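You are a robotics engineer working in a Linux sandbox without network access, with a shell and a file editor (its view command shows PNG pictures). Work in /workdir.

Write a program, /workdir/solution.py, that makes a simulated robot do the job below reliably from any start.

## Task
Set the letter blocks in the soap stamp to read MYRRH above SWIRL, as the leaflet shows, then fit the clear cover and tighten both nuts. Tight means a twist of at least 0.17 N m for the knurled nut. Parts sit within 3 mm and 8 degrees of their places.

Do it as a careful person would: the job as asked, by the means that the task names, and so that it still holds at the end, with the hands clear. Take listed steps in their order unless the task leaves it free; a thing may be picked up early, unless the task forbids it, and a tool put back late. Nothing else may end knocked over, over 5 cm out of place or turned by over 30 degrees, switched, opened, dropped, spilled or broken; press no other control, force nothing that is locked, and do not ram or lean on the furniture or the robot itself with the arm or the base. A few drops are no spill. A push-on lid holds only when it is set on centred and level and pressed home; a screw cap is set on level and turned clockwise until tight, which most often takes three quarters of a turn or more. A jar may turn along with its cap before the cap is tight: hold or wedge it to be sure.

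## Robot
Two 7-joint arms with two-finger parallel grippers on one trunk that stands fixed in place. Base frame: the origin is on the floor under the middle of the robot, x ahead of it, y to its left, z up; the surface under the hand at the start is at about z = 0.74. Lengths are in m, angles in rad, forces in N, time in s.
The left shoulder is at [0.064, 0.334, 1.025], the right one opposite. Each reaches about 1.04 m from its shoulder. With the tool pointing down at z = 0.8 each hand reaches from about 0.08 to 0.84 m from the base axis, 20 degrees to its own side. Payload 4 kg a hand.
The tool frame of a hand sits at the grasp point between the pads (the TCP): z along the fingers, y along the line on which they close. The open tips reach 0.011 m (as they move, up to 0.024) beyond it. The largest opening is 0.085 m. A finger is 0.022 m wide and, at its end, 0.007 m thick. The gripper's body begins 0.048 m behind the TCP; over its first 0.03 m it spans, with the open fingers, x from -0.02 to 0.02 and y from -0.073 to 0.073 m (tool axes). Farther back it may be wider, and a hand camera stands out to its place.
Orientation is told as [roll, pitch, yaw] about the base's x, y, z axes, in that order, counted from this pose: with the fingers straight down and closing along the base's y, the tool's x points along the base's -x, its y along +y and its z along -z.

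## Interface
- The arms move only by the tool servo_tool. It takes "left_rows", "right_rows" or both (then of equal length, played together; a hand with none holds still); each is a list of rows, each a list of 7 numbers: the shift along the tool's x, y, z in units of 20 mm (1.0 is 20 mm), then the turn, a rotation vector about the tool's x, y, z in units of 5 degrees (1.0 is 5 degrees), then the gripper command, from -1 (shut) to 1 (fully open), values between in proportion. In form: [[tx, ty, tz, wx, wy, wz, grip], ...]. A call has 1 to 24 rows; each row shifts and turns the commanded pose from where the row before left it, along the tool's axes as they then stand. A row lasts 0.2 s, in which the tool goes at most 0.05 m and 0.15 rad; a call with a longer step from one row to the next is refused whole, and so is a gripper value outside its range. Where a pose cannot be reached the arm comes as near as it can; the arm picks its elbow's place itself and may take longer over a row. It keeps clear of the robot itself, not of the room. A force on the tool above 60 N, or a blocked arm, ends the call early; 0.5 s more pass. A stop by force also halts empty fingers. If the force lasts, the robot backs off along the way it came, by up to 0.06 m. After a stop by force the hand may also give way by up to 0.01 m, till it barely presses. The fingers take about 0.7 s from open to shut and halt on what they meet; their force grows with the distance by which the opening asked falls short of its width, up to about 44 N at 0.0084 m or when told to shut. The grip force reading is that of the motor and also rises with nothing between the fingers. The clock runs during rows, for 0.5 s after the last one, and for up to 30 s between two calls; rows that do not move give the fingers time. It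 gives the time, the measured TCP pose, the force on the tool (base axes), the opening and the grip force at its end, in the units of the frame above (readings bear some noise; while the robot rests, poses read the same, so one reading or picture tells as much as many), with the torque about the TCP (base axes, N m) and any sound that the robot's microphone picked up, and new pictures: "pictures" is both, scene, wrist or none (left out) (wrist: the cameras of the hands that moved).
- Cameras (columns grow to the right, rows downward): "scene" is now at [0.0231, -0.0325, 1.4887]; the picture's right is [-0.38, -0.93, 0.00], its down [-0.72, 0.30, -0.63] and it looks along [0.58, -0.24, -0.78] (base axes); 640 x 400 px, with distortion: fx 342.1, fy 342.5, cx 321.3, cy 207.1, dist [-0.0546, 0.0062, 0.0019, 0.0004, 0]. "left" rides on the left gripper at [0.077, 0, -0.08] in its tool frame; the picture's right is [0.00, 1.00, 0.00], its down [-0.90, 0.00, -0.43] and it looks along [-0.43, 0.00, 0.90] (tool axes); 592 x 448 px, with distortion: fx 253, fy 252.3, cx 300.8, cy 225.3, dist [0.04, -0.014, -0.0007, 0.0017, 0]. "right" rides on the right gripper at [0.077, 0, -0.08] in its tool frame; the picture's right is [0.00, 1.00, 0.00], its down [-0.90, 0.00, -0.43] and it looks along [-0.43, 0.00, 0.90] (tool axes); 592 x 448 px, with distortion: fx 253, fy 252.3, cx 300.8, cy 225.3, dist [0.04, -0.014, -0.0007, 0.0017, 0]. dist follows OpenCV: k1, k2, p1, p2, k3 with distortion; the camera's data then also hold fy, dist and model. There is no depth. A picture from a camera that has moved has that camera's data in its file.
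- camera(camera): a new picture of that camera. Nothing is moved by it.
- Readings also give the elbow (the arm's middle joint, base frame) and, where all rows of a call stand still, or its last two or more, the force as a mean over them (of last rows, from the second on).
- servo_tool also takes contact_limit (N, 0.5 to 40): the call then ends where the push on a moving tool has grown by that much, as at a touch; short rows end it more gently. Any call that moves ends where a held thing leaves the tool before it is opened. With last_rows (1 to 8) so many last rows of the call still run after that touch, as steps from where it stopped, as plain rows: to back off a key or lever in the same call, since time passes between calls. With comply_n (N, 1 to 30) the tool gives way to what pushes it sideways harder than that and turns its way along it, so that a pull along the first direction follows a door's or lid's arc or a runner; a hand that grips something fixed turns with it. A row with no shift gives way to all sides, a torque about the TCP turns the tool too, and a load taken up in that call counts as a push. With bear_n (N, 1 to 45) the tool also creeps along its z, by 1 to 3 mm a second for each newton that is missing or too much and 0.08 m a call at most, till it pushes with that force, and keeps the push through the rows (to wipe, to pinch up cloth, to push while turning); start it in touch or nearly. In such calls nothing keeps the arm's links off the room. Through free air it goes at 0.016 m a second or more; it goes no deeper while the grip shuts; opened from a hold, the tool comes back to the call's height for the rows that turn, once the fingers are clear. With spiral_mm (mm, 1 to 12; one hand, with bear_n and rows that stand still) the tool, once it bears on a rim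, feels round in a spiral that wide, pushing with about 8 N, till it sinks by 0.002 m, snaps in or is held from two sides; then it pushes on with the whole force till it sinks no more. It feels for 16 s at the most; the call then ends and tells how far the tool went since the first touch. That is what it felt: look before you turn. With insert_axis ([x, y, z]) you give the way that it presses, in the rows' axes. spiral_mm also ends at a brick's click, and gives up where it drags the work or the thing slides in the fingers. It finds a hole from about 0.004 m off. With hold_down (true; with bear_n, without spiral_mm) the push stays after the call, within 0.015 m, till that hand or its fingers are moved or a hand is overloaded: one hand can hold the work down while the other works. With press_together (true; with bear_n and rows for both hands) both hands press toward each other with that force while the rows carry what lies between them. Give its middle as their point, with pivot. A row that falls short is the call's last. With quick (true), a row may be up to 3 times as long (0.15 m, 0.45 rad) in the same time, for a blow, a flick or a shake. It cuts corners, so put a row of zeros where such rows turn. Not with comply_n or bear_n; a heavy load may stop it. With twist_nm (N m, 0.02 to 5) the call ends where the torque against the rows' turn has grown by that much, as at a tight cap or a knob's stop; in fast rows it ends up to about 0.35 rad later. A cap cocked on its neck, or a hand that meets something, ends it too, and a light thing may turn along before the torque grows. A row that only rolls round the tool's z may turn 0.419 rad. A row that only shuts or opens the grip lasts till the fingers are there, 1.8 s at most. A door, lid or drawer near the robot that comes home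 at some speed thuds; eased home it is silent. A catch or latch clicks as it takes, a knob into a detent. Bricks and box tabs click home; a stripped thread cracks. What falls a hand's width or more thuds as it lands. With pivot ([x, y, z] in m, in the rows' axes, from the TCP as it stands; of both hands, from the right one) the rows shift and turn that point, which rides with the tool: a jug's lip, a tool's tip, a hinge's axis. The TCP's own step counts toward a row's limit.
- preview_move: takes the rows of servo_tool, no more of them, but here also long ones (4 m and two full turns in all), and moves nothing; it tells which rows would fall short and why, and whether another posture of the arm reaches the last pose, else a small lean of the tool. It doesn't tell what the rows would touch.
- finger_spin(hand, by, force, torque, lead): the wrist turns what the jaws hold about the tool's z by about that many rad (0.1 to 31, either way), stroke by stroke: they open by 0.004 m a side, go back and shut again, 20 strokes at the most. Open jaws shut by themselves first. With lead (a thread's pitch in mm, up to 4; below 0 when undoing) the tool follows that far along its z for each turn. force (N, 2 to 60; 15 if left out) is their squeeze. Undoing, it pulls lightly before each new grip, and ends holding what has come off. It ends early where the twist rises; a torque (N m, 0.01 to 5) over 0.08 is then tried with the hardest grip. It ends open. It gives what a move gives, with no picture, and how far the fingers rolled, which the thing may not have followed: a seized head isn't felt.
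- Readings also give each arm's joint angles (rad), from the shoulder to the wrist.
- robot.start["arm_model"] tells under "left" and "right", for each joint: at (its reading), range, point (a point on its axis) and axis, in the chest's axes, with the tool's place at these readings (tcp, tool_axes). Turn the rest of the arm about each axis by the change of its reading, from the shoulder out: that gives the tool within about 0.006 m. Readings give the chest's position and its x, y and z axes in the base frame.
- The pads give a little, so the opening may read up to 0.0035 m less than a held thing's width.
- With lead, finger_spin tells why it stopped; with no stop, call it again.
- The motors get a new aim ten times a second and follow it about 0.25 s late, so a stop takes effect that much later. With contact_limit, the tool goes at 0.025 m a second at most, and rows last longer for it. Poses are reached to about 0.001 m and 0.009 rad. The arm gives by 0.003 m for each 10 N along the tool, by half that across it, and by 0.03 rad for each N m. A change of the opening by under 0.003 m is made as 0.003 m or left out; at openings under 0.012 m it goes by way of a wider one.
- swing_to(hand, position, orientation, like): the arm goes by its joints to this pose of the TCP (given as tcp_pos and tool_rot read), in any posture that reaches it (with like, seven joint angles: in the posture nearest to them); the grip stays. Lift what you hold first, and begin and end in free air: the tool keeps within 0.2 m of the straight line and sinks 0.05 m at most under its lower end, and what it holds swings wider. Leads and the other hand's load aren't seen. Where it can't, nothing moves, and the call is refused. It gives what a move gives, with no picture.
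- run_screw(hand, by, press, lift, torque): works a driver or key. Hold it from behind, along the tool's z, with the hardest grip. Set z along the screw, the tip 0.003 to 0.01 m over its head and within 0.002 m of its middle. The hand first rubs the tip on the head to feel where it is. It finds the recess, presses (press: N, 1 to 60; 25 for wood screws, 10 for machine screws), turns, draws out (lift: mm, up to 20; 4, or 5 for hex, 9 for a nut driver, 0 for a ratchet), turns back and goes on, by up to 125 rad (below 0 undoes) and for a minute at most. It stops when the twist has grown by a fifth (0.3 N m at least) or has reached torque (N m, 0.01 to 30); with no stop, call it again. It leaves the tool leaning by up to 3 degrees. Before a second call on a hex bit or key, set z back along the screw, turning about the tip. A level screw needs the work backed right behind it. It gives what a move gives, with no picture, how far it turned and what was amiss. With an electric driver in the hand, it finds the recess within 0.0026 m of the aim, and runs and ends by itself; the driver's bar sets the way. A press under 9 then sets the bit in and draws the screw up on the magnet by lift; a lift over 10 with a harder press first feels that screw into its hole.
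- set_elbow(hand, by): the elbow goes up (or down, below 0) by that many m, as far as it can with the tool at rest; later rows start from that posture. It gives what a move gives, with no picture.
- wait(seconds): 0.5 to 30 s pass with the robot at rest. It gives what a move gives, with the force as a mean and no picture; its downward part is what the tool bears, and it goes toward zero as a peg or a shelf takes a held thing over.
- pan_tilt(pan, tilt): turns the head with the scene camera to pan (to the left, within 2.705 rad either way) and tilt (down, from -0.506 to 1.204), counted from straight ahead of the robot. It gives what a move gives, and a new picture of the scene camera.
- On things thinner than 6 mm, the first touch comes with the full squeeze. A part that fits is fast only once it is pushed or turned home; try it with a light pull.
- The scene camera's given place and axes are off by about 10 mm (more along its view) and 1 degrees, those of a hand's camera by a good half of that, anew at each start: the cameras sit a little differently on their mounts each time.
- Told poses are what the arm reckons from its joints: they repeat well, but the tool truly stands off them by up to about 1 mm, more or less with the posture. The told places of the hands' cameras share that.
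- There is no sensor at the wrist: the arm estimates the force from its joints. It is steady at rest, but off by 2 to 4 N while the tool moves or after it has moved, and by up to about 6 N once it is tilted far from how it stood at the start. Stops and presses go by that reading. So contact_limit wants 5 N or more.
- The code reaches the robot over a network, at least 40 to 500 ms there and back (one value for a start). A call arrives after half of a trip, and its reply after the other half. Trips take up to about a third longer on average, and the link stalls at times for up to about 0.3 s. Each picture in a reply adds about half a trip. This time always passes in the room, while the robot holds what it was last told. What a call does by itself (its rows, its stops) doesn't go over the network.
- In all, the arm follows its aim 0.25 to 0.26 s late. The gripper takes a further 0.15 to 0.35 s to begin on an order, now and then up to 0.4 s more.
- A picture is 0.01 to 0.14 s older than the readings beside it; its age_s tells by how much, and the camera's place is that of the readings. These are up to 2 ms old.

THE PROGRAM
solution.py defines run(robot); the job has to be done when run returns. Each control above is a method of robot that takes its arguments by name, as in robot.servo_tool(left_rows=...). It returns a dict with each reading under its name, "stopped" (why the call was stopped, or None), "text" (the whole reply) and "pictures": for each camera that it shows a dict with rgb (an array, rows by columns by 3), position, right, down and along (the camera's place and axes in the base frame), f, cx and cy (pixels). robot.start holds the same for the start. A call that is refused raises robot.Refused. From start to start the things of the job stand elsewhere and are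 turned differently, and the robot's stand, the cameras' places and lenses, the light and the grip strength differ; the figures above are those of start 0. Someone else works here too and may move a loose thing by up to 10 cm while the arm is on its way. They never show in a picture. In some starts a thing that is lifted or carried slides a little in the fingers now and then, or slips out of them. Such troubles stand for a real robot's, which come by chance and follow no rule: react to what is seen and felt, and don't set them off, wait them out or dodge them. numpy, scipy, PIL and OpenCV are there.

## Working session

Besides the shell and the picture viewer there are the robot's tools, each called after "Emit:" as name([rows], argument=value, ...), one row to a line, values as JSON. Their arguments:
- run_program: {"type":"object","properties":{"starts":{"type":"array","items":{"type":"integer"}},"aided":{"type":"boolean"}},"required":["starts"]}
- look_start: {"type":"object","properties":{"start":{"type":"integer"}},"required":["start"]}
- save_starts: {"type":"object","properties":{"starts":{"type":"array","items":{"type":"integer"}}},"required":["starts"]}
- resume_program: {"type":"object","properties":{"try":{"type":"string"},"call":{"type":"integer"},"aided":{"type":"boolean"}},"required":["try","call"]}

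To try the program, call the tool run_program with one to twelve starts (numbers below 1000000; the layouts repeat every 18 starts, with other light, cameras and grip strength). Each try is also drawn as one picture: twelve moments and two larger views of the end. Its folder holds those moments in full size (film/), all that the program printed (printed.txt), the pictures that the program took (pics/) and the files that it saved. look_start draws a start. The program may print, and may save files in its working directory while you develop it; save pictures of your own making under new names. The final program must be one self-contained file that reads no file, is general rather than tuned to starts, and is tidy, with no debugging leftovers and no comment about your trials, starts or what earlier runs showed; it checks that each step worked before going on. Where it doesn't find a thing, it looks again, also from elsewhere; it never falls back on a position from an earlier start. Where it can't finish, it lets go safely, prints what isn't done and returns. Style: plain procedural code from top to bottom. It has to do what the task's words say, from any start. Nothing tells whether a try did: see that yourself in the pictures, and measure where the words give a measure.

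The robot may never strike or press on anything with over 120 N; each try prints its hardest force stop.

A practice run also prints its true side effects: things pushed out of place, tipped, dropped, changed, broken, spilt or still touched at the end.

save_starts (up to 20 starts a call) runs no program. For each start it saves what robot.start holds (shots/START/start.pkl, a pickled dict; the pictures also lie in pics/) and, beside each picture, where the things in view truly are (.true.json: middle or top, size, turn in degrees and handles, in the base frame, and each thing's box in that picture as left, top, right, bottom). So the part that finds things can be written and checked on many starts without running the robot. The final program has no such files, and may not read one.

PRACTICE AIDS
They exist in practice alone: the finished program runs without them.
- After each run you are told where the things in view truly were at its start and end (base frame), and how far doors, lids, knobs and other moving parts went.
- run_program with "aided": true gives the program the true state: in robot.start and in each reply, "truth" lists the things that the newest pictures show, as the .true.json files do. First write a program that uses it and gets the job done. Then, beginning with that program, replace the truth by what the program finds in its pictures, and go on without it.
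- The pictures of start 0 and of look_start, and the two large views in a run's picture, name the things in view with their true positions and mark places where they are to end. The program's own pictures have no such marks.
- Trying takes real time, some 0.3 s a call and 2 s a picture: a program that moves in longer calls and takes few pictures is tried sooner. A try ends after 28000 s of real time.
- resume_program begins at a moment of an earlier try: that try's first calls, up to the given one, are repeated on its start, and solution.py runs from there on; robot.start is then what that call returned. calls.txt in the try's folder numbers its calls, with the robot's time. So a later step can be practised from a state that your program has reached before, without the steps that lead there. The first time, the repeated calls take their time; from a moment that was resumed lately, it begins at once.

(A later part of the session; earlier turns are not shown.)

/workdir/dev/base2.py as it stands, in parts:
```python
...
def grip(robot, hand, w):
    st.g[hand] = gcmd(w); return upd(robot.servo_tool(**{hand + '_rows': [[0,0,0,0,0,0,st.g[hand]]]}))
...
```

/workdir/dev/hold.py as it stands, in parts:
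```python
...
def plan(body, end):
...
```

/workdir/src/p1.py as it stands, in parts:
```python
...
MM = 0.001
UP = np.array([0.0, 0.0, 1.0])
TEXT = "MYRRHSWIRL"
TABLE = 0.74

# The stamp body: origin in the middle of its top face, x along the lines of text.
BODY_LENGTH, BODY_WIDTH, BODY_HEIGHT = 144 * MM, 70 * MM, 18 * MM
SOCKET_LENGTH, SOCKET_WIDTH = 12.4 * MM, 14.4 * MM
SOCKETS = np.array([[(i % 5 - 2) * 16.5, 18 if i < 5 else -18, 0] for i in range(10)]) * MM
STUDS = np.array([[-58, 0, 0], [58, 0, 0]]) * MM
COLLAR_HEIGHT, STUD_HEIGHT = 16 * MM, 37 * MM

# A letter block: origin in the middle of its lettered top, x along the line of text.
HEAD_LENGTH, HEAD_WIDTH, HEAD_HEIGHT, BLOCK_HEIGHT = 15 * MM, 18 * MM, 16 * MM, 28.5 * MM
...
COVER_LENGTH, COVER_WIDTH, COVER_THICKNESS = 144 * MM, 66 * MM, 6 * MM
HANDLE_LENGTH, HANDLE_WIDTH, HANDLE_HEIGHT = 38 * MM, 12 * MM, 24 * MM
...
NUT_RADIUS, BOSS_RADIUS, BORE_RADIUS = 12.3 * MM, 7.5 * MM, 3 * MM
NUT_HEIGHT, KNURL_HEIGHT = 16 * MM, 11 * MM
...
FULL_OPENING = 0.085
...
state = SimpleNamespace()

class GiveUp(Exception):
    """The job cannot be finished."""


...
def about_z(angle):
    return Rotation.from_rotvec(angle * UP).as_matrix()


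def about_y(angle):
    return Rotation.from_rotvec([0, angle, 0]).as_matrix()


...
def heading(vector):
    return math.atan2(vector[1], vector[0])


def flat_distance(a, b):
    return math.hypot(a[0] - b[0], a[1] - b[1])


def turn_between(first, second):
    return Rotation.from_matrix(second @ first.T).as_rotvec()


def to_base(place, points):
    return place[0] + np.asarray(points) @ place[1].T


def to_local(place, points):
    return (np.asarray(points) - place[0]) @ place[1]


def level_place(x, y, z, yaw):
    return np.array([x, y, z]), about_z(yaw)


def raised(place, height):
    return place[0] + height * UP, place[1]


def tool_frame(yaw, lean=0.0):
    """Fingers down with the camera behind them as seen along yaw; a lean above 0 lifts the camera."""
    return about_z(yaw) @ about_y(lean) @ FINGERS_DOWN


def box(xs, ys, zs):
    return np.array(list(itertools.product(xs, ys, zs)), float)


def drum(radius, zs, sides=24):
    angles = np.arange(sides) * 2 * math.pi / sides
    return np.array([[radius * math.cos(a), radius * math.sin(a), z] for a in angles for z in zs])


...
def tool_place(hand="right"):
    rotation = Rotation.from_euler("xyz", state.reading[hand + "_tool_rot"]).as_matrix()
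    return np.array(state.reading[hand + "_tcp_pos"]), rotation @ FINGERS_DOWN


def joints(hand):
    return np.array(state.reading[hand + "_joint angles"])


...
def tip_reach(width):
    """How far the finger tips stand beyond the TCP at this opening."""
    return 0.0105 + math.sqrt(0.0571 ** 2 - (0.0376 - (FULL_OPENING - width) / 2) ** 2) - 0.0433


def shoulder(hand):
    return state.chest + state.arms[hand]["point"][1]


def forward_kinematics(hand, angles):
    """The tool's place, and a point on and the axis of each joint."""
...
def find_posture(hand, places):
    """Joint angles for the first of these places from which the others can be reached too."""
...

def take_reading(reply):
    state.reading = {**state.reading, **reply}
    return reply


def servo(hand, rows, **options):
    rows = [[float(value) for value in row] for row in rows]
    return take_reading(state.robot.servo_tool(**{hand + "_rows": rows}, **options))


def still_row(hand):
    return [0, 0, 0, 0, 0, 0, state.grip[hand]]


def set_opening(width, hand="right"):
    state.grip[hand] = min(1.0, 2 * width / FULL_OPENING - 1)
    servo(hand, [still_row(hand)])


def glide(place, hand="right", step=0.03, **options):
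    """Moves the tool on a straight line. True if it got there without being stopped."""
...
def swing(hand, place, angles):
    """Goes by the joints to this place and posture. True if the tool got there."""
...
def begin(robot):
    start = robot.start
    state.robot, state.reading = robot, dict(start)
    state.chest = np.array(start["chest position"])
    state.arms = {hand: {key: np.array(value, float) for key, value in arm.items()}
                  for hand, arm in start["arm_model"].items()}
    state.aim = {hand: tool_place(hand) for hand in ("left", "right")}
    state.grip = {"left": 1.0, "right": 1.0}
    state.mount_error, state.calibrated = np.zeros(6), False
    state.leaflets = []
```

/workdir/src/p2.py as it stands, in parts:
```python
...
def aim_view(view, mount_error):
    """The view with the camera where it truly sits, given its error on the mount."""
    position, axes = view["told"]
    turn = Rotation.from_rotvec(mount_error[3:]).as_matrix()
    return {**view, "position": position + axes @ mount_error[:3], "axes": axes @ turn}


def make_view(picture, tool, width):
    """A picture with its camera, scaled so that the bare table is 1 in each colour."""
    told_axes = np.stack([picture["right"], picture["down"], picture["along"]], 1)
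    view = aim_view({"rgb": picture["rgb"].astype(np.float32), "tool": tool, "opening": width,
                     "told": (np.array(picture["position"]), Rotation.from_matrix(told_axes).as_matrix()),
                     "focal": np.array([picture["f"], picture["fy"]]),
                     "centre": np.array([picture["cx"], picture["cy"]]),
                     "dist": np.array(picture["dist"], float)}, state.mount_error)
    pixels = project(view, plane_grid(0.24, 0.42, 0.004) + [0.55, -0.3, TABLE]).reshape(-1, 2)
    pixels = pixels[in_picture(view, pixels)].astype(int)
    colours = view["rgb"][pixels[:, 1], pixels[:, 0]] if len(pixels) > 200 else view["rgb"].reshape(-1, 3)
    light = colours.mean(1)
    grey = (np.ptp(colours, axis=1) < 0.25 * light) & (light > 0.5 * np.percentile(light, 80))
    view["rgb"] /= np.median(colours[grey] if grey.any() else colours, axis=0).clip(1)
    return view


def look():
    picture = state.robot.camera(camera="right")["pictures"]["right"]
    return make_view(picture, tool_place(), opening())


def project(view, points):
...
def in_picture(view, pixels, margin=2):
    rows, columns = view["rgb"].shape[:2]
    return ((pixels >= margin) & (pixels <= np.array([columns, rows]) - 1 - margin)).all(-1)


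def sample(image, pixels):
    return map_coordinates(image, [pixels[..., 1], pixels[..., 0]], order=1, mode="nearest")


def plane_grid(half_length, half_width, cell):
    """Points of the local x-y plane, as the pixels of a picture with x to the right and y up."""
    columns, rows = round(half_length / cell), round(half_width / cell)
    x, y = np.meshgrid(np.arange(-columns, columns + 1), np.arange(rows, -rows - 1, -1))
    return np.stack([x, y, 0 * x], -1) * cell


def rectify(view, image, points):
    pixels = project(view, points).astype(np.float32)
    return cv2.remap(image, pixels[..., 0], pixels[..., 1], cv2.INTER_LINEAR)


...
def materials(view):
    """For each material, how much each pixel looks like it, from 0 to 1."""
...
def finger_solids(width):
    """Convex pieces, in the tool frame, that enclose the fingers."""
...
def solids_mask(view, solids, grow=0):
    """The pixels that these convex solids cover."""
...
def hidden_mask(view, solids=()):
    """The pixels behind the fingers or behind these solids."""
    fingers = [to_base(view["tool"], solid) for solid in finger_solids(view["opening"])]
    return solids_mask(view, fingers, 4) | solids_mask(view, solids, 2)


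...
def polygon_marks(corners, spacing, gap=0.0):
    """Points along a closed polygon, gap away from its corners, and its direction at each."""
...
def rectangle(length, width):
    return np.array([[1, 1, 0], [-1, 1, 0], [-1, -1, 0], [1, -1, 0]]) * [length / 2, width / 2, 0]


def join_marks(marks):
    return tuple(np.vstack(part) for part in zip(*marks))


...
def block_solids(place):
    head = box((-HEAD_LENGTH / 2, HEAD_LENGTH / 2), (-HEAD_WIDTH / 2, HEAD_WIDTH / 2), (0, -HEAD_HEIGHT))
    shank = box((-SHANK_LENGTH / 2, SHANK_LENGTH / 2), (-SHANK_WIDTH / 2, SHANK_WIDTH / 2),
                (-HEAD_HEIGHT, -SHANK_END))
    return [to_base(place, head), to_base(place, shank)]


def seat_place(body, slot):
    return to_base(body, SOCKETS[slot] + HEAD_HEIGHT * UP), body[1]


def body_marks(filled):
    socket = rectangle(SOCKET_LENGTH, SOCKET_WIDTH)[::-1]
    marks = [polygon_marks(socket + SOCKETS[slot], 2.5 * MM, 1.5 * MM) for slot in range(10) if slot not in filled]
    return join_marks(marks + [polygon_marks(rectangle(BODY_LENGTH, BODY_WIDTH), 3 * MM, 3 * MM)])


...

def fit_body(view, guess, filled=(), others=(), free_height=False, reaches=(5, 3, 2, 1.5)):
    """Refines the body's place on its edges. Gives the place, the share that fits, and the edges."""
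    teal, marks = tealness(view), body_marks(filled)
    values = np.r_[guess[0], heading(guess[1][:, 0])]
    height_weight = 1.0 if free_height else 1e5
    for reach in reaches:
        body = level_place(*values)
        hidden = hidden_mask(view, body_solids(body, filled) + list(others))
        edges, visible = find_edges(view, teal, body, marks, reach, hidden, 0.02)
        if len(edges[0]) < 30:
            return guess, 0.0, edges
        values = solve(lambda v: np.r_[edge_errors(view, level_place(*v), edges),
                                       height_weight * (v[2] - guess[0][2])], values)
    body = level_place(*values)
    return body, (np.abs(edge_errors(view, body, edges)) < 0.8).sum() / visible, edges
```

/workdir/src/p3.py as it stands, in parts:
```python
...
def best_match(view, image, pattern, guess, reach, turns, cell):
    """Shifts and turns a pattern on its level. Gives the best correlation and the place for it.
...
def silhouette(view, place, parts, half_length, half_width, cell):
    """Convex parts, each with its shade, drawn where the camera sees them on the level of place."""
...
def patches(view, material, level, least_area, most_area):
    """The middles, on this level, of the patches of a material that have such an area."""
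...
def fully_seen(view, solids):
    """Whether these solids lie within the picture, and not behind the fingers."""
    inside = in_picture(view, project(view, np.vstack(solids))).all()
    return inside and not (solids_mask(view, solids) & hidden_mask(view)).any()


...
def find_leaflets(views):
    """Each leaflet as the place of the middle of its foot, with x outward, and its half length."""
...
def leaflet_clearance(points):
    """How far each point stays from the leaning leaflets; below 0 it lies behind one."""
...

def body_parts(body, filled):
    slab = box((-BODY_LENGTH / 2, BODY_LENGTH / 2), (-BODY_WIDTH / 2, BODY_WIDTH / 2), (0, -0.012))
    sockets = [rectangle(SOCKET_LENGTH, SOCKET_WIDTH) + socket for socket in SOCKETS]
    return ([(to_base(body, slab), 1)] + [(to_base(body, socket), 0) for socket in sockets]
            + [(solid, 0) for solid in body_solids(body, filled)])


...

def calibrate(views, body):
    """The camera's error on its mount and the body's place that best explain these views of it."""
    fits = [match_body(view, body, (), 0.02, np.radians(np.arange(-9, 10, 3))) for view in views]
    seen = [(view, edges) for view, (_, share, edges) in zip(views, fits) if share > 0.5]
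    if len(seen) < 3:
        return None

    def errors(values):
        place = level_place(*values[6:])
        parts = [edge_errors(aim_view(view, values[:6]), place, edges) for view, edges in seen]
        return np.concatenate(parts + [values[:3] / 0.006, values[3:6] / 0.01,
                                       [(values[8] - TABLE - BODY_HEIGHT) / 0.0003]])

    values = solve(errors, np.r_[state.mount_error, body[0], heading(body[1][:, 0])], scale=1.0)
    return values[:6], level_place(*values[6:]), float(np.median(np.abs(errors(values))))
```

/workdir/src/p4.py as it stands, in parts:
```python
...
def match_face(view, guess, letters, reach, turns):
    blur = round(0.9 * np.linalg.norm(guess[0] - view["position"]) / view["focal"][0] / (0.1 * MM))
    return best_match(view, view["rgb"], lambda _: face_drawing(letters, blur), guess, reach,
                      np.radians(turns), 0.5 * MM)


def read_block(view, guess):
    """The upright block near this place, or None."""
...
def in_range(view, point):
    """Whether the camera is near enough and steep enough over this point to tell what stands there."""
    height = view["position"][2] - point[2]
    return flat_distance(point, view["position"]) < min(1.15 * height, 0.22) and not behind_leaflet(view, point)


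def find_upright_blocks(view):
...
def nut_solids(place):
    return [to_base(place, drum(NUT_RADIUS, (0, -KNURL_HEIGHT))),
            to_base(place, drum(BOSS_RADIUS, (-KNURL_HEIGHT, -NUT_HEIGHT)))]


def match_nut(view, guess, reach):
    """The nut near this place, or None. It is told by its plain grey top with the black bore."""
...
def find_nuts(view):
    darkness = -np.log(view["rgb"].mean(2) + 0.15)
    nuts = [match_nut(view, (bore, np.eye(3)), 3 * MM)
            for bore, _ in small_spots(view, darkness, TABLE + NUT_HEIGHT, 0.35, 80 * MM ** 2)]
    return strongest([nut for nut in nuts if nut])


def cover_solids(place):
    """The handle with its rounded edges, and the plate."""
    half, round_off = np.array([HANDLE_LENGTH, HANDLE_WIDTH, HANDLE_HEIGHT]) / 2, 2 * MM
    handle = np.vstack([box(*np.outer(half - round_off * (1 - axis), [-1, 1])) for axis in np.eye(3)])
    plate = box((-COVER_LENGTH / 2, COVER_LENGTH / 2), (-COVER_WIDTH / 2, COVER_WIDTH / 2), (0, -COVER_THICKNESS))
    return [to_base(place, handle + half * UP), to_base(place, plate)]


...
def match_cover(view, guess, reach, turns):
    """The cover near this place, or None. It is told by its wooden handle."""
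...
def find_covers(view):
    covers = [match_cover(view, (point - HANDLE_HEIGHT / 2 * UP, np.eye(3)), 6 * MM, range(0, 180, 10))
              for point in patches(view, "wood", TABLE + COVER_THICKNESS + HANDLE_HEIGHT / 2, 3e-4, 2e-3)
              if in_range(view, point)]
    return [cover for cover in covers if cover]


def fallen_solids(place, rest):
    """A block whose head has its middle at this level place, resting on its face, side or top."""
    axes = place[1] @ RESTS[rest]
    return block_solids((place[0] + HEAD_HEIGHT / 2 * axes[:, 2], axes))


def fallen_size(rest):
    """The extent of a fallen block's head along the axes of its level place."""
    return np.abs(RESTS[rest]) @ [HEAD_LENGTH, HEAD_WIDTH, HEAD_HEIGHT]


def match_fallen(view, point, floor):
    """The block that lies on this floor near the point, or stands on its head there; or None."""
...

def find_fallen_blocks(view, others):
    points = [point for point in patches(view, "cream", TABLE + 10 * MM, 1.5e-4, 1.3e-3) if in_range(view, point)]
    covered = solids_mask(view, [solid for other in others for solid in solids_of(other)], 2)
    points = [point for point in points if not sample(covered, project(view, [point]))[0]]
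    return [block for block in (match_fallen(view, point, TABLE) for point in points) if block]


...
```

```bash
cd /workdir && python3 - <<'EOF'
p = open('src/p1.py').read()
p = p.replace('''COLLAR_HEIGHT, STUD_HEIGHT = 16 * MM, 37 * MM
''', '''COLLAR_HEIGHT, STUD_HEIGHT = 16 * MM, 37 * MM
COVER_SEAT, NUT_START, NUT_SEAT = 23 * MM, 46.5 * MM, 41 * MM
''')
p = p.replace('''TABLE = 0.74
''', '''TABLE, RACK_TOP, SAFE_HEIGHT = 0.74, 0.756, 0.806
''')
p = p.replace('''class GiveUp(Exception):
    """The job cannot be finished."""
''', '''class Mishap(Exception):
    """A step went wrong and has to be begun again."""


class GiveUp(Exception):
    """The job cannot be finished."""
''')
p = p.replace('''def level_place(x, y, z, yaw):''', '''def within(outer, inner):
    """A place given in the axes of the place outer, as a place in the base frame."""
    return to_base(outer, inner[0]), outer[1] @ inner[1]


def inverse(place):
    return -place[0] @ place[1], place[1].T


def apart(first, second):
    """The distance and the angle between two places."""
    return np.linalg.norm(first[0] - second[0]), np.linalg.norm(turn_between(first[1], second[1]))


def level_place(x, y, z, yaw):''')
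p = p.replace('''def take_reading(reply):
    state.reading = {**state.reading, **reply}
    return reply
''', '''def take_reading(reply):
    """Keeps the readings, and notices when the load has left the fingers."""
    state.reading = {**state.reading, **reply}
    if state.load and (opening() < state.load.width - 7 * MM or "left the" in (reply["stopped"] or "")):
        state.lost_at, state.load, state.aim["right"] = tool_place()[0], None, tool_place()
        raise Mishap("the part slipped out of the fingers")
    return reply
''')
p = p.replace('''    state.leaflets = []
''', '''    state.leaflets, state.things, state.wood = [], [], np.zeros(MAP.shape[:2], np.uint8)
    state.body, state.filled, state.covered, state.nutted = None, [], False, []
    state.load, state.lost_at = None, None
''')
open('src/p1.py', 'w').write(p)

p = open('src/p2.py').read()
p = p.replace('''def make_view(picture, tool, width):
    """A picture with its camera, scaled so that the bare table is 1 in each colour."""''', '''def make_view(picture, blinds):
    """A picture with its camera and the solids that block its sight; the bare table is 1 in each colour."""''')
p = p.replace('''"tool": tool, "opening": width,''', '''"blinds": blinds,''')
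p = p.replace('''    picture = state.robot.camera(camera="right")["pictures"]["right"]
    return make_view(picture, tool_place(), opening())
''', '''    blinds = [to_base(tool_place(), solid) for solid in finger_solids(opening())]
    if flat_distance(tool_place("left")[0], tool_place()[0]) < 0.2:
        blinds += [to_base(tool_place("left"), solid) for solid in finger_solids(opening("left"))]
    if state.load:
        solids = [to_base(tool_place(), solid) for solid in state.load.solids]
        blinds += solids[:1] if state.load.thing.kind == "cover" else solids
    return make_view(state.robot.camera(camera="right")["pictures"]["right"], blinds)
''')
p = p.replace('''    """The pixels behind the fingers or behind these solids."""
    fingers = [to_base(view["tool"], solid) for solid in finger_solids(view["opening"])]
    return solids_mask(view, fingers, 4) | solids_mask(view, solids, 2)''', '''    """The pixels behind the fingers, their load or these solids."""
    return solids_mask(view, view["blinds"], 4) | solids_mask(view, solids, 2)''')
old = p[p.index('def body_marks('):p.index('def fit_body(')]
p = p.replace(old, '''def cover_place(body):
    return raised(body, COVER_SEAT)


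def nut_place(body, end, height=NUT_SEAT):
    return to_base(body, STUDS[end] + height * UP), body[1]


def body_marks():
    socket = rectangle(SOCKET_LENGTH, SOCKET_WIDTH)[::-1]
    marks = [polygon_marks(socket + SOCKETS[slot], 2.5 * MM, 1.5 * MM)
             for slot in range(len(TEXT)) if slot not in state.filled]
    return join_marks(marks + [polygon_marks(rectangle(BODY_LENGTH, BODY_WIDTH), 3 * MM, 3 * MM)])


def body_slab(body):
    return to_base(body, box((-BODY_LENGTH / 2, BODY_LENGTH / 2), (-BODY_WIDTH / 2, BODY_WIDTH / 2), (0, -12 * MM)))


def body_solids(body):
    """What stands up from the body's top face and cannot be seen through."""
    solids = [block_solids(seat_place(body, slot))[0] for slot in state.filled]
    for stud in STUDS:
        solids.append(to_base(body, stud + drum(7.5 * MM, (0, COLLAR_HEIGHT), 12)))
        solids.append(to_base(body, stud + drum(3 * MM, (COLLAR_HEIGHT, STUD_HEIGHT), 8)))
    if state.covered:
        solids.append(cover_solids(cover_place(body))[0])
    return solids + [nut_solids(nut_place(body, end))[0] for end in state.nutted]


''')
p = p.replace('def fit_body(view, guess, filled=(), others=(), free_height=False, reaches=(5, 3, 2, 1.5)):', 'def fit_body(view, guess):')
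p = p.replace('body_marks(filled)', 'body_marks()').replace('1.0 if free_height else 1e5', '1e5 if state.calibrated else 1.0').replace('for reach in reaches:', 'for reach in (5, 3, 2, 1.5):')
p = p.replace('hidden_mask(view, body_solids(body, filled) + list(others))', 'hidden_mask(view, body_solids(body))')
open('src/p2.py', 'w').write(p)

p = open('src/p3.py').read()
old = p[p.index('def body_parts('):p.index('def calibrate(')]
p = p.replace(old, '''def body_parts(body):
    sockets = [to_base(body, rectangle(SOCKET_LENGTH, SOCKET_WIDTH) + socket) for socket in SOCKETS]
    return [(body_slab(body), 1)] + [(solid, 0) for solid in sockets + body_solids(body)]


def match_body(view, guess, reach, turns):
    """Looks for the body around a guess. Gives its place, the share of its edges that fit, and these."""
    teal = materials(view)["teal"]
    for cell, reach, turns in ((2 * MM, reach, turns), (1 * MM, 4 * MM, range(-6, 7, 2))):
        _, guess = best_match(view, teal, lambda place: silhouette(
            view, place, body_parts(place), 0.088, 0.052, cell), guess, reach, np.radians(turns), cell)
    return fit_body(view, right_way_round(view, guess))


def right_way_round(view, body):
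    """The body's two ends are alike: the blocks that are set tell which is which, else its last place."""
    def fitness(place):
        reads = [match_face(view, seat_place(place, slot), TEXT[slot], 2 * MM, [0])[0] for slot in state.filled]
        kept = place[1][:, 0] @ state.body[1][:, 0] > 0 if state.body else 0
        return sum(read > 0.78 for read in reads) + kept / 2

    return max((body, (body[0], about_z(math.pi) @ body[1])), key=fitness)


def find_body(views):
    """The body's place in the view that shows it best, or None."""
    best, most = None, 50
    for view in views:
        for point in patches(view, "teal", TABLE + BODY_HEIGHT, 0.002, 0.02):
            body, share, edges = match_body(view, (point, np.eye(3)), 0.03, range(0, 360 if state.filled else 180, 8))
            if share > 0.45 and share * len(edges[0]) > most:
                best, most = body, share * len(edges[0])
    return best


''')
p = p.replace('match_body(view, body, (), 0.02, np.radians(np.arange(-9, 10, 3)))', 'match_body(view, body, 0.02, range(-9, 10, 3))')
open('src/p3.py', 'w').write(p)

p = open('src/p4.py').read()
old = p[p.index('def find_fallen_blocks('):]
p = p.replace(old, '''def find_fallen_blocks(view, known_solids):
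    """The blocks in sight on the table that lie, or stand on their heads, apart from what is known."""
    known, blocks = solids_mask(view, known_solids, 2), []
    for point in patches(view, "cream", TABLE + 10 * MM, 1.5e-4, 1.3e-3):
        if in_sight(view, point) and not sample(known, project(view, [point]))[0] and not on_wood(view, point):
            blocks.append(match_fallen(view, point, TABLE))
    return [block for block in blocks if block]


def in_sight(view, point):
    """Whether a block or nut at this point of the table would show in this view."""
    foot = np.r_[point[:2], TABLE]
    return (in_range(view, foot + 1.3 * BLOCK_HEIGHT * UP)
            and fully_seen(view, [foot + drum(17 * MM, (0, BLOCK_HEIGHT), 8)]))


def on_wood(view, point):
    ring = project(view, np.r_[point[:2], RACK_TOP] + drum(18 * MM, (0,)))
    return sample(materials(view)["wood"], ring).mean() > 0.4


def solids_of(thing):
    if thing.kind == "fallen":
        return fallen_solids(thing.place, thing.rest)
    if thing.kind == "body":
        return [body_slab(thing.place)] + body_solids(thing.place)
    return {"nut": nut_solids, "cover": cover_solids}.get(thing.kind, block_solids)(thing.place)


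''')
open('src/p4.py', 'w').write(p)
EOF
cat > src/p5.py <<'EOF'
# ---------------------------------------------------------------- keeping track of the table

MAP_CELL = 2.5 * MM
MAP = plane_grid(0.36, 0.62, MAP_CELL) + [0.6, -0.3, RACK_TOP]


def stamp():
    return SimpleNamespace(kind="body", letter="", place=state.body)


def on_stamp(point):
    return state.body and (np.abs(to_local(state.body, point)[:2]) < [BODY_LENGTH / 2, BODY_WIDTH / 2]).all()


def note(view):
    """Brings the stamp's place, the loose things and the map of the racks up to date with this view."""
    state.body = find_body([view]) or state.body
    found = find_upright_blocks(view) + find_nuts(view) + find_covers(view)
    found = [thing for thing in found if not on_stamp(thing.place[0])]
    for thing in found:
        if thing.kind == "block" and (thing.letter not in TEXT or on_wood(view, thing.place[0])):
            thing.kind = "spare"
    things = found + [old for old in state.things if not in_sight(view, old.place[0]) and not on_stamp(old.place[0])
                      and all(flat_distance(old.place[0], new.place[0]) > 15 * MM for new in found)]
    known = [solid for thing in things + [stamp()] if thing.place for solid in solids_of(thing)]
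    fallen = find_fallen_blocks(view, known)
    state.things = things + fallen
    in_view = (in_picture(view, project(view, MAP)) & (rectify(view, hidden_mask(view), MAP) == 0)
               & (np.linalg.norm(MAP - view["position"], axis=2) < 1.5 * (view["position"][2] - RACK_TOP)))
    state.wood[in_view] = rectify(view, materials(view)["wood"], MAP)[in_view] > 0.5
    return found + fallen


def obstacles(near, but):
    """Points on the tops of all that stands near this point, but for one thing."""
    racks = cv2.morphologyEx(state.wood, cv2.MORPH_CLOSE, np.ones((9, 9), np.uint8))
    racks = cv2.dilate(cv2.erode(racks, np.ones((19, 19), np.uint8)), np.ones((17, 17), np.uint8))
    heights = racks * np.float32(RACK_TOP) * (leaflet_clearance(MAP.reshape(-1, 3)) > 0).reshape(racks.shape)
    things = [thing for thing in state.things + [stamp()] if thing.place is not but.place]
    for solid in sorted((solid for thing in things for solid in solids_of(thing)), key=lambda s: s[:, 2].max()):
        cells = np.round((solid - MAP[0, 0])[:, :2] * [1, -1] / MAP_CELL).astype(np.int32)
        cv2.fillConvexPoly(heights, cv2.convexHull(cells), solid[:, 2].max())
    points = np.c_[MAP[heights > 0][:, :2], heights[heights > 0]]
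    return np.vstack([points[np.linalg.norm(points[:, :2] - near[:2], axis=1) < 0.22], [[0, 0, 0]]])


def survey_places(second_round):
    """Tool places from which the camera sees the whole work area, the far row last."""
    shift, turn = (np.array([-0.05, -0.1, 0.0]), 0.5) if second_round else (np.zeros(3), 0.0)
    rows = ((0.44, 0.0, (-0.07, -0.32, -0.57)), (0.58, 0.0, (-0.59, -0.32, -0.05)), (0.72, 0.22, (-0.04, -0.32, -0.59)))
    return [(np.array([x, y, 0.92]) + shift, tool_frame(math.pi + turn, lean)) for x, lean, ys in rows for y in ys]


def places_over(point):
    """Tool places, the best first, that put the camera right above this point."""
    toward = heading(shoulder("right") - point)
    for lean, turn in itertools.product((0.2, 0.45), (0.0, 0.8, -0.8)):
        rotation = tool_frame(toward + turn, lean)
        yield np.r_[point[:2], TABLE + 0.21] - rotation @ [0.077, 0, -0.08], rotation


def look_over(point):
    return look() if any(travel(place) for place in places_over(point)) else None


def search(have_it, hint):
    """Looks at the spot hinted at, then over the whole table from two sets of places, until it is found."""
    update = note if state.load is None else lambda view: setattr(state, "body", find_body([view]) or state.body)
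    view = look_over(hint)
    if view:
        update(view)
    for second_round in (False, True):
        for place in sorted(survey_places(second_round), key=lambda place: flat_distance(place[0] + [0.05, 0, 0], hint)):
            if have_it():
                return True
            if travel(place):
                update(look())
    return have_it()


def calibrate_on_body():
    """Looks at the body from several sides to find how the camera sits on its mount."""
    toward, views = heading(shoulder("right") - state.body[0]), []
    for turn, lean in ((1.6, 0), (0, 0), (0, 0.45), (-1.6, 0), (1.3, 0.35), (-1.3, 0.35), (0.8, 0.2), (-0.8, 0.2)):
        rotation = tool_frame(toward + turn, lean)
        if len(views) < 5 and travel((state.body[0] - (0.09 + 0.05 * lean) * rotation[:, 2], rotation)):
            views.append(look())
    result = calibrate(views, state.body)
    if result and result[2] < 0.5:
        state.mount_error, state.body, _ = result
        state.calibrated = True


def get_to_know_the_table():
    """Finds the leaflets and the stamp, calibrates the camera, and then notes all the loose things."""
    for attempt in range(4):
        views = [look() for place in survey_places(attempt % 2) if travel(place)]
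        state.leaflets = state.leaflets or find_leaflets(views[-3:])
        state.body = find_body(views)
        if state.body:
            calibrate_on_body()
        if state.calibrated:
            body, views = state.body, [aim_view(view, state.mount_error) for view in views]
            state.leaflets = find_leaflets(views[-3:]) or state.leaflets
            for view in views:
                note(view)
            state.body = body
            return
    raise GiveUp("the stamp body was not found")


EOF
cat > src/p6.py <<'EOF'
# ---------------------------------------------------------------- moving about

def hand_solids(width):
    """Boxes, in the tool frame, that enclose the gripper and its camera."""
    tip, inner = tip_reach(width), width / 2
    pad = box((-0.011, 0.011), (inner, inner + 0.008), (tip - 0.038, tip))
    return [pad, pad * [1, -1, 1],
            box((-0.016, 0.016), (-inner - 0.028, inner + 0.028), (-0.05, tip - 0.034)),
            box((-0.022, 0.022), (-0.075, 0.075), (-0.085, -0.04)),
            box((-0.056, 0.1), (-0.046, 0.046), (-0.12, -0.083))]


def box_distance(points, corners):
    return np.linalg.norm(np.maximum(corners.min(0) - points, points - corners.max(0)).clip(0), axis=1).min()


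def hand_clearance(place, width, points):
    """How far the gripper at this place stays from these points and from the leaflets."""
    solids, local = hand_solids(width), to_local(place, points)
    return min([box_distance(local, solid) for solid in solids]
               + [leaflet_clearance(to_base(place, np.vstack(solids))).min()])


def outline(hand):
    """The corners, in the tool frame, of the gripper and its load."""
    load = state.load.solids if state.load and hand == "right" else []
    return np.vstack(hand_solids(opening(hand)) + load)


def hovering(place, hand="right"):
    """The place above this one at which the hand and its load are over all that stands on the table."""
    return raised(place, max(0.0, SAFE_HEIGHT - to_base(place, outline(hand))[:, 2].min()))


def rise(hand="right"):
    if hovering(state.aim[hand], hand)[0][2] > state.aim[hand][0][2] + 2 * MM:
        glide(hovering(state.aim[hand], hand), hand, step=0.015)


def path_is_clear(hand, first, last):
    for angles in np.linspace(first, last, 14)[1:-1]:
        corners = to_base(forward_kinematics(hand, angles)[0], outline(hand))
        if corners[:, 2].min() < SAFE_HEIGHT - 6 * MM or leaflet_clearance(corners).min() < 0.012:
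            return False
    return True


def travel(place, hand="right", then=()):
    """Takes the tool over the table to a place, in a posture that also suits the places that follow."""
    angles = find_posture(hand, [place, *then])
    if angles is None or leaflet_clearance(to_base(place, outline(hand))).min() < 5 * MM:
        return False
    rise(hand)
    if not path_is_clear(hand, joints(hand), angles):
        detour = find_posture(hand, [(np.array([0.5, shoulder(hand)[1], 0.96]), tool_frame(math.pi))])
        detour[6] = (joints(hand)[6] + angles[6]) / 2
        swing(hand, forward_kinematics(hand, detour)[0], detour)
    return swing(hand, place, angles)


def settle(place):
    """Takes out what the tool's place is off by after a move through free air."""
    for _ in range(2):
        if flat_distance(tool_place()[0], place[0]) < 0.35 * MM:
            return
        state.aim["right"] = tool_place()[0], place[1]
        glide(place)


def park(hand):
    side = 1 if hand == "left" else -1
    travel((np.array([0.38, 0.3 if side > 0 else -0.42, 1.03]), tool_frame(math.pi + side * 0.0)), hand)


# ---------------------------------------------------------------- taking things and putting them down

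def grip_spot(thing):
    """Where a thing is pinched, its extent along its x and y there, and the level that the tips stay over."""
    if thing.kind == "fallen":
        corners = np.vstack(fallen_solids((np.zeros(3), np.eye(3)), thing.rest))
        middle = (corners[:, 0].min() + corners[:, 0].max()) / 2
        return [middle, 0, 0], np.ptp(corners, axis=0)[:2], corners[:, 2].min()
    return {"block": ([0, 0, -5 * MM], (HEAD_LENGTH, HEAD_WIDTH), -BLOCK_HEIGHT),
            "nut": ([0, 0, -4.5 * MM], (2 * NUT_RADIUS, 2 * NUT_RADIUS), -NUT_HEIGHT),
            "cover": ([0, 0, 12.5 * MM], (HANDLE_LENGTH, HANDLE_WIDTH), 0.0),
            "body": ([0, 0, -3 * MM], (BODY_LENGTH, BODY_WIDTH), -BODY_HEIGHT)}[thing.kind]


def make_grasp(thing, turn, lean, shift=0.0):
    """The grasp with the tool turned so against the thing, and shifted along the thing's x."""
    spot, extent, floor = grip_spot(thing)
    width = extent[1] if abs(math.sin(turn)) < 0.5 else extent[0]
    rotation = tool_frame(turn, lean)
    tip = np.array(spot) + [shift, 0, 0] + 5.5 * MM * rotation[:, 2]
    tip[2] = max(tip[2], floor + 3 * MM + 11 * MM * math.sin(lean))
    tool = within(thing.place, (tip - tip_reach(width) * rotation[:, 2], rotation))
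    return SimpleNamespace(tool=tool, width=width, lean=lean, turn=turn, shift=shift,
                           opening=min(FULL_OPENING, width + (15 if width > 0.05 else 11) * MM))


def upright_grasps(thing):
    """The grasps with which a thing can be fitted. A block is taken off its middle, away from its neighbour."""
    if thing.kind == "nut":
        return [make_grasp(thing, turn, 0.0) for turn in np.arange(12) * math.pi / 6]
    shifts = {"block": [4 * MM], "body": [0.0, 0.012, -0.012, 0.024, -0.024]}.get(thing.kind, [0.0])
    return [make_grasp(thing, turn, 0.0, shift) for shift in shifts for turn in (0.0, math.pi)]


def other_grasps(thing):
    """Grasps, ever more leaning, with which a thing can be brought to a better spot."""
    count = {"nut": 12, "body": 2}.get(thing.kind, 4)
    return [[make_grasp(thing, turn, lean) for turn in np.arange(count) * 2 * math.pi / count]
            for lean in (0.0, 0.2, 0.35, 0.5, 0.65, 0.8)]


def watch_place(grasp):
    """The tool drawn back along the fingers, from where the camera has the thing in sight."""
    rotation = grasp.tool[1]
    lowest = to_base(grasp.tool, np.vstack(hand_solids(grasp.opening)))[:, 2].min()
    return grasp.tool[0] + max(0.06, (SAFE_HEIGHT - lowest) / -rotation[2, 2]) * -rotation[:, 2], rotation


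def best_grasp(thing, grasps):
    """Of the grasps that have room and are in reach, the one with the most room and the least turning."""
    points = obstacles(thing.place[0], thing)
    for grasp in grasps:
        grasp.room = hand_clearance(grasp.tool, grasp.opening, points)
    ranked = sorted(grasps, key=lambda grasp: (-round(min(grasp.room, 8 * MM), 3), abs(grasp.shift),
                                               apart(grasp.tool, tool_place())[1]))
    return next((grasp for grasp in ranked if grasp.room > 0.5 * MM and find_posture(
        "right", [watch_place(grasp), grasp.tool, raised(grasp.tool, 0.07)]) is not None), None)


def seen_again(thing, view):
    """The thing as this view shows it, turned like before if it has like sides; None if it is not there."""
    found = note(view)
    if thing.kind == "body":
        return stamp()
    for other in found:
        if (other.kind, other.letter, getattr(other, "rest", 0)) == (thing.kind, thing.letter, getattr(thing, "rest", 0)):
            if flat_distance(other.place[0], thing.place[0]) < 0.02:
                if thing.kind == "cover" or getattr(thing, "rest", 0) == "top":
                    side = np.sign(other.place[1][:, 0] @ thing.place[1][:, 0]) or 1
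                    other.place = other.place[0], other.place[1] * [side, side, 1]
                return other
    state.things = [other for other in state.things if other is not thing]
    state.lost_at = thing.place[0]
    return None


def take(thing, grasp):
    """Looks at the thing from close by, grips it and lifts it off. False if it is not where it was."""
    rise()
    set_opening(grasp.opening)
    if not travel(watch_place(grasp), then=[grasp.tool, raised(grasp.tool, 0.07)]):
        raise Mishap("the hand did not get to the part")
    planned, thing = grasp, seen_again(thing, look())
    if thing is None:
        return False
    grasp = make_grasp(thing, planned.turn, planned.lean, planned.shift)
    distance, angle = apart(grasp.tool, planned.tool)
    if distance > 0.012 or angle > 0.2:
        return False
    glide((grasp.tool[0] - 0.025 * grasp.tool[1][:, 2], grasp.tool[1]), step=0.015)
    if not glide(grasp.tool, step=0.005, contact_limit=8):
        raise Mishap("the fingers met something on their way down")
    at_grip = tool_place()
    set_opening(0.0)
    if abs(opening() - grasp.width) > 3.5 * MM:
        raise Mishap("the fingers did not close on the part as they should")
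    hold = within(inverse(grasp.tool), thing.place)
    hold[0][[0, 2]] = to_local(at_grip, thing.place[0])[[0, 2]]
    solids = solids_of(SimpleNamespace(**{**vars(thing), "place": hold}))
    state.things = [other for other in state.things if other is not thing]
    state.load = SimpleNamespace(thing=thing, hold=hold, width=opening(), solids=solids)
    return True


def tool_for(place):
    """The tool's place that brings the load to this place."""
    return within(place, inverse(state.load.hold))


def release():
    width, state.load = state.load.width, None
    set_opening(width + 8 * MM)
    rise()


def free_spots(thing, reach, wanted=np.array([0.44, -0.28])):
    """Spots of the near part of the table with that much room all round, those near the wanted one first."""
    points = np.vstack([obstacles(np.array([0.46, y]), thing) for y in (-0.1, -0.3, -0.5)])[:, :2]
    spots = [np.array(spot) for spot in itertools.product(np.arange(0.38, 0.59, 0.02), np.arange(-0.56, -0.05, 0.02))]
    spots = [spot for spot in spots if np.linalg.norm(points - spot, axis=1).min() > reach]
    return sorted(spots, key=lambda spot: flat_distance(spot, wanted))


def put_down(height, tipping=np.eye(3), suits=lambda place: True):
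    """Puts the load on a free spot, tipped so, with its origin at this height and where it suits."""
    thing = state.load.thing
    reach = 0.095 if thing.kind == "cover" else 0.045
    for spot in free_spots(thing, reach)[:40]:
        points = obstacles(spot, thing)
        places = [level_place(*spot, TABLE + height, yaw) for yaw in np.arange(12) * math.pi / 6]
        for place in sorted(places, key=lambda place: apart(tool_for((place[0], place[1] @ tipping)), tool_place())[1]):
            tool = tool_for((place[0], place[1] @ tipping))
            if hand_clearance(tool, state.load.width + 8 * MM, points) < 8 * MM or not suits(place):
                continue
            if travel(hovering(tool), then=[tool]):
                glide(raised(tool, 0.012), step=0.008, contact_limit=6)
                glide(raised(tool, -2 * MM), step=0.002, contact_limit=6)
                release()
                view = look_over(place[0])
                if view:
                    note(view)
                return
    raise Mishap("there is no room to put the part down")


def tipping_grasp(block):
    """A steeply leaning grasp; a quarter turn about its closing line brings the block nearer to upright."""
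    return make_grasp(block, 0.0, math.radians(50), 9 * MM if block.rest == "top" else 7 * MM)


def raise_block(block):
    """One step toward standing a fallen block up: tips it over, or lays it where there is room for that."""
    view = look_over(block.place[0])
    block = next((thing for thing in (note(view) if view else [block]) if thing.kind == "fallen"
                  and flat_distance(thing.place[0], block.place[0]) < 0.025), None)
    if block is None:
        return
    size = fallen_size(block.rest)
    grasp = best_grasp(block, [tipping_grasp(block)])
    if grasp and grasp.room > 4 * MM:
        if take(block, grasp):
            put_down(size[0] / 2 if block.rest == "top" else BLOCK_HEIGHT - HEAD_HEIGHT / 2, about_y(-math.pi / 2))
        return

    def can_be_tipped(place):
        laid = SimpleNamespace(**{**vars(block), "place": place})
        grasp = best_grasp(laid, [tipping_grasp(laid)])
        return grasp and grasp.room > 10 * MM

    bring_nearer(block, can_be_tipped)


def bring_nearer(thing, suits):
    """Carries a thing, in whatever grasp reaches it, to a free spot that suits."""
    grasp = next(filter(None, (best_grasp(thing, grasps) for grasps in other_grasps(thing))), None)
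    if grasp is None:
        state.things.remove(thing)
        raise Mishap("a part cannot be reached")
    if take(thing, grasp):
        put_down(-grip_spot(thing)[2] if thing.kind != "cover" else COVER_THICKNESS, suits=suits)


def in_reach(tool):
    return find_posture("right", [raised(tool, 0.065), tool]) is not None


def fitting_grasp(thing, goals):
    """A grasp with which the thing can be brought straight to one of the goals, or None."""
    grasps = [grasp for grasp in upright_grasps(thing)
              if any(in_reach(within(goal, within(inverse(thing.place), grasp.tool))) for goal in goals)]
    return best_grasp(thing, grasps)


def fetch(kind, letter, goals):
    """Gets such a part into the fingers, held so that it can go to one of the goals."""
    def at_hand():
        parts = [thing for thing in state.things if (thing.kind, thing.letter) == (kind, letter)]
        return parts or [thing for thing in state.things if thing.kind == "fallen" and kind == "block"]

    for _ in range(16):
        if not at_hand() and not search(at_hand, state.body[0] if state.lost_at is None else state.lost_at):
            raise GiveUp(f"no {letter} {kind} was found")
        thing = min(at_hand(), key=lambda thing: flat_distance(thing.place[0], state.body[0]))
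        if thing.kind == "fallen":
            raise_block(thing)
            continue
        grasp = fitting_grasp(thing, goals)
        if grasp is None:
            bring_nearer(thing, lambda place: fitting_grasp(SimpleNamespace(**{**vars(thing), "place": place}), goals))
        elif take(thing, grasp):
            return
    raise Mishap("the part could not be taken")


EOF
cat > src/p7.py <<'EOF'
# ---------------------------------------------------------------- fitting parts to the stamp

def refit_body(view):
    """Finds the stamp in this view, or else elsewhere. True if it is about where it was thought to be."""
    before = state.body
    body, share, edges = match_body(view, before, 8 * MM, range(-6, 7, 3))
    log("refit", round(share, 2), len(edges[0]), np.round(apart(body, before), 4))
    if share > 0.45:
        state.body = body
    else:
        state.body = find_body([view]) or before
        if not search(lambda: state.body is not before, before[0]):
            raise GiveUp("the stamp was not found again")
    distance, angle = apart(state.body, before)
    return share > 0.45 and distance < 5 * MM and angle < 0.08


def bring_over(goals_on):
    """Brings the load over one of its goals on the stamp. Gives the tool's place for the load to be home."""
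    for _ in range(4):
        tools = [tool_for(goal) for goal in goals_on(state.body)]
        order = sorted(range(len(tools)), key=lambda index: apart(tools[index], tool_place())[1])
        index = next((i for i in order if travel(raised(hovering(tools[i]), 0.01), then=[tools[i]])), None)
        if index is None:
            raise Mishap("the stamp is out of reach")
        if refit_body(look()):
            return tool_for(goals_on(state.body)[index])
    raise Mishap("the stamp does not keep its place")


def lower_home(tool, entry):
    """Lowers the load by touch, feeling round if it lands on the rim at that height. True if it is home."""
    above = raised(tool, entry + 5 * MM)
    if glide(above, step=0.006, contact_limit=8):
        settle(above)
        log("above", ((tool_place()[0] - above[0]) / MM).round(1))
        glide(raised(tool, -3 * MM), step=0.002, contact_limit=6)
    log("down", ((tool_place()[0] - tool[0]) / MM).round(1), state.reading["right_wrist_force"])
    if 3 * MM < tool_place()[0][2] - tool[0][2] < entry + 4 * MM:
        reply = servo("right", [still_row("right")] * 4, bear_n=8, spiral_mm=3)
        state.aim["right"] = tool_place()
        log("spiral", ((tool_place()[0] - tool[0]) / MM).round(1), reply["stopped"])
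    return tool_place()[0][2] - tool[0][2] < 3 * MM


def block_is_set(view, slot):
    seat = seat_place(state.body, slot)
    block = read_block(view, seat)
    log("check", slot, block and (block.letter, round(block.score, 2), (to_local(seat, block.place[0]) / MM).round(1)))
    return block and block.letter == TEXT[slot] and np.all(np.array(apart(block.place, seat)) < [2 * MM, 0.12])


def set_block(slot):
    def goals_on(body):
        return [seat_place(body, slot)]

    fetch("block", TEXT[slot], goals_on(state.body))
    if not lower_home(bring_over(goals_on), BLOCK_HEIGHT - HEAD_HEIGHT):
        raise Mishap("the block did not go into its socket")
    release()
    state.filled.append(slot)
    glide(raised(state.aim["right"], 0.02))
    view = look()
    refit_body(view)
    if not block_is_set(view, slot):
        state.filled.remove(slot)
        raise Mishap("the block does not sit in its socket")


def fit_cover():
    def goals_on(body):
        return [cover_place(body), cover_place((body[0], about_z(math.pi) @ body[1]))]

    fetch("cover", "", goals_on(state.body))
    if not lower_home(bring_over(goals_on), STUD_HEIGHT - COLLAR_HEIGHT):
        raise Mishap("the cover did not go over the studs")
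    release()
    state.covered = True
    glide(raised(state.aim["right"], 0.05))
    view = look()
    refit_body(view)
    cover = match_cover(view, cover_place(state.body), 4 * MM, [0])
    log("cover", cover and (round(cover.score, 2), (to_local(cover_place(state.body), cover.place[0]) / MM).round(1)))


# ---------------------------------------------------------------- the nuts

SPIN_SWEEP = 2.5


def surface_points(solids):
    return np.vstack([box(*np.linspace(solid.min(0), solid.max(0), 5).T) for solid in solids])


def two_hand_plan(body, end):
    """The left tool's place for pinching the other stud and the right one's for the nut, or None."""
    near, far = nut_place(body, end)[0], nut_place(body, 1 - end, STUD_HEIGHT)[0]
    plans = []
    for turn in (0.0, 0.4, -0.4, 0.8, -0.8):
        rotation = tool_frame(heading(near - far) + turn, -0.65)
        left = far - 0.02 * rotation[:, 2], rotation
        angles = find_posture("left", [raised(left, 0.07), left])
        if angles is None:
            continue
        arm = forward_kinematics("left", angles)[1]
        arm = np.vstack([np.linspace(arm[5], arm[3], 8), np.linspace(arm[3], arm[1], 8)])
        points = to_base(left, surface_points(hand_solids(0.03)))
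        if min(flat_distance(point, near) for point in arm) < 0.25 or leaflet_clearance(points).min() < 0.02:
            continue
        for yaw in heading(far - near) - SPIN_SWEEP / 2 + np.array([0.0, 0.4, -0.4, 0.8, -0.8]):
            right = near + 0.016 * UP, tool_frame(yaw)
            angles = find_posture("right", [raised(right, 0.05), right])
            if angles is not None and -2.6 < angles[6] < 2.8 - SPIN_SWEEP:
                gap = min(hand_clearance((right[0], tool_frame(yaw + swept)), 0.038, points)
                          for swept in np.linspace(-0.3, SPIN_SWEEP, 8))
                plans.append((gap, left, yaw))
    best = max(plans, key=lambda plan: plan[0], default=(0.0,))
    return best[1:] if best[0] > 0.025 else None


def move_stamp(suits):
    """Lifts the stamp by its sides, just over what is in the way, and sets it on a free spot that suits."""
    grasp = next(filter(None, (best_grasp(stamp(), grasps)
                               for grasps in [upright_grasps(stamp())] + other_grasps(stamp())[1:4])), None)
    if grasp is None:
        raise GiveUp("there is no room to take hold of the stamp")
    if not take(stamp(), grasp):
        return
    spots = free_spots(stamp(), 0.1, np.array([0.42, -0.14]))
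    for spot, yaw in itertools.product(spots[:30], np.radians([90, 270, 110, 290, 70, 250, 45, 225])):
        place = level_place(*spot, state.body[0][2], yaw)
        if suits(place) and in_reach(tool_for(place)):
            travel(hovering(tool_for(place)), then=[tool_for(place)])
            glide(raised(tool_for(place), 0.01), step=0.008, contact_limit=8)
            glide(raised(tool_for(place), -2 * MM), step=0.002, contact_limit=8)
            state.body = place
            break
    release()
    view = look_over(state.body[0])
    refit_body(view)


def steady_stamp(left):
    """Pinches the far stud, or the nut on it, with the left hand."""
    set_opening(0.042, "left")
    if not travel(raised(left, 0.07), "left", then=[left]) or not glide(left, "left", step=0.006, contact_limit=8):
        raise Mishap("the left hand did not get to the stud")
    set_opening(0.0, "left")
    log("left", opening("left"), state.reading["left_wrist_force"])
    if opening("left") < 3 * MM:
        raise Mishap("the left hand missed the stud")


def free_stamp():
    if state.grip["left"] < 0.9:
        set_opening(0.042, "left")
        glide(raised(state.aim["left"], 0.07), "left", step=0.015)
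        park("left")
        set_opening(FULL_OPENING, "left")


def spin(angle):
    reply = take_reading(state.robot.finger_spin(hand="right", by=angle, force=15, torque=0.27, lead=1.0))
    state.aim["right"], state.grip["right"] = tool_place(), 2 * opening() / FULL_OPENING - 1
    log("spin", reply["clock"], reply.get("fingers rolled"), reply["stopped"], tool_place()[0], joints("right")[6])
    return "torque" in (reply["stopped"] or "")


def tighten_nut():
    ends = [end for end in (0, 1) if end not in state.nutted]
    end = next((end for end in ends if two_hand_plan(state.body, end)), None)
    if end is None:
        move_stamp(lambda place: any(two_hand_plan(place, end) for end in ends))
        raise Mishap("the stamp had to be moved")
    fetch("nut", "", [within(nut_place(state.body, end), level_place(0, 0, 0, turn)) for turn in range(6)])
    left, yaw = two_hand_plan(state.body, end)

    def goals_on(body):
        return [(nut_place(body, end, NUT_START)[0], tool_frame(yaw) @ state.load.hold[1])]

    bring_over(goals_on)
    left, _ = two_hand_plan(state.body, end)
    steady_stamp(left)
    if not refit_body(look()):
        raise Mishap("the stamp moved")
    tool = tool_for(goals_on(state.body)[0])
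    if not lower_home(tool, 6 * MM):
        raise Mishap("the nut did not go onto the stud")
    state.load = None
    for stage in range(6):
        if spin(12.5):
            break
        glide(raised(tool, -min(6, 2 * (stage + 1)) * MM))
    spin(1.5)
    state.nutted.append(end)
    glide(raised(state.aim["right"], 0.06), step=0.015)
    view = look()
    refit_body(view)
    nut = match_nut(view, nut_place(state.body, end), 4 * MM)
    log("nut", nut and (round(nut.score, 2), (to_local(nut_place(state.body, end), nut.place[0]) / MM).round(1)))
    free_stamp()


# ---------------------------------------------------------------- the job

def recover():
    """After a mishap: both hands up and empty."""
    free_stamp()
    if state.load:
        thing = state.load.thing
        put_down(-grip_spot(thing)[2] if thing.kind != "cover" else COVER_THICKNESS)
    else:
        set_opening(max(opening() + 8 * MM, 0.03))
        rise()


def carry_out(step, *arguments):
    for _ in range(6):
        try:
            return step(*arguments)
        except Mishap as mishap:
            print("Trying again:", mishap)
        try:
            recover()
        except Mishap as mishap:
            print("While clearing up:", mishap)
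    raise GiveUp("a step failed too often")


def run(robot):
    begin(robot)
    try:
        park("left")
        get_to_know_the_table()
        for slot in range(len(TEXT)):
            carry_out(set_block, slot)
        carry_out(fit_cover)
        carry_out(tighten_nut)
        carry_out(tighten_nut)
        print("Done.")
    except GiveUp as reason:
        print("Not done:", reason)
    park("right")
EOF
cat > dev/trace.py <<'EOF'


# ---- development aids (not part of the final program)
def log(*a):
    print("%7.1f" % state.reading["clock"], *a)


def _wrap(name, fmt):
    fn = globals()[name]

    def inner(*a, **k):
        try:
            log(">" + name, fmt(*a, **k))
        except Exception as e:
            log(">" + name, "?", e)
        return fn(*a, **k)
    globals()[name] = inner


def _th(t):
    return "%s %s %s %s %d" % (t.kind, t.letter, getattr(t, "rest", ""), t.place[0].round(4), np.degrees(heading(t.place[1][:, 0])))


_wrap("take", lambda t, g: _th(t) + " turn %.2f lean %.2f room %.3f" % (g.turn, g.lean, g.room))
_wrap("put_down", lambda h, *a, **k: round(h, 4))
_wrap("search", lambda f, h: h.round(3))
_wrap("raise_block", _th)
_wrap("move_stamp", lambda s: _th(stamp()))
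_wrap("set_block", lambda s: TEXT[s])
_take_reading = take_reading


def take_reading(reply):
    s = reply.get("stopped")
    if s and "as at a touch" not in s and "grew by" not in s:
        log("STOPPED", s[:200])
    if reply.get("sound"):
        log("SOUND", reply["sound"])
    return _take_reading(reply)


_know = get_to_know_the_table


def get_to_know_the_table():
    _know()
    log("mount", (state.mount_error * 1e3).round(1), _th(stamp()), [(f[0].round(3), round(h, 2)) for f, h in state.leaflets])
    log("things", "".join(sorted(t.letter for t in state.things if t.kind == "block")), [(t.kind, t.letter) for t in state.things if t.kind != "block"])
EOF
cat > dev/mk.sh <<'EOF'
#!/bin/bash
cd /workdir && cat src/p?.py dev/trace.py "$@" > solution.py && python3 -c "import solution"
EOF
chmod +x dev/mk.sh && dev/mk.sh && python3 -m pyflakes solution.py 2>&1 | head
```

```text
python3.13: No module named pyflakes
```

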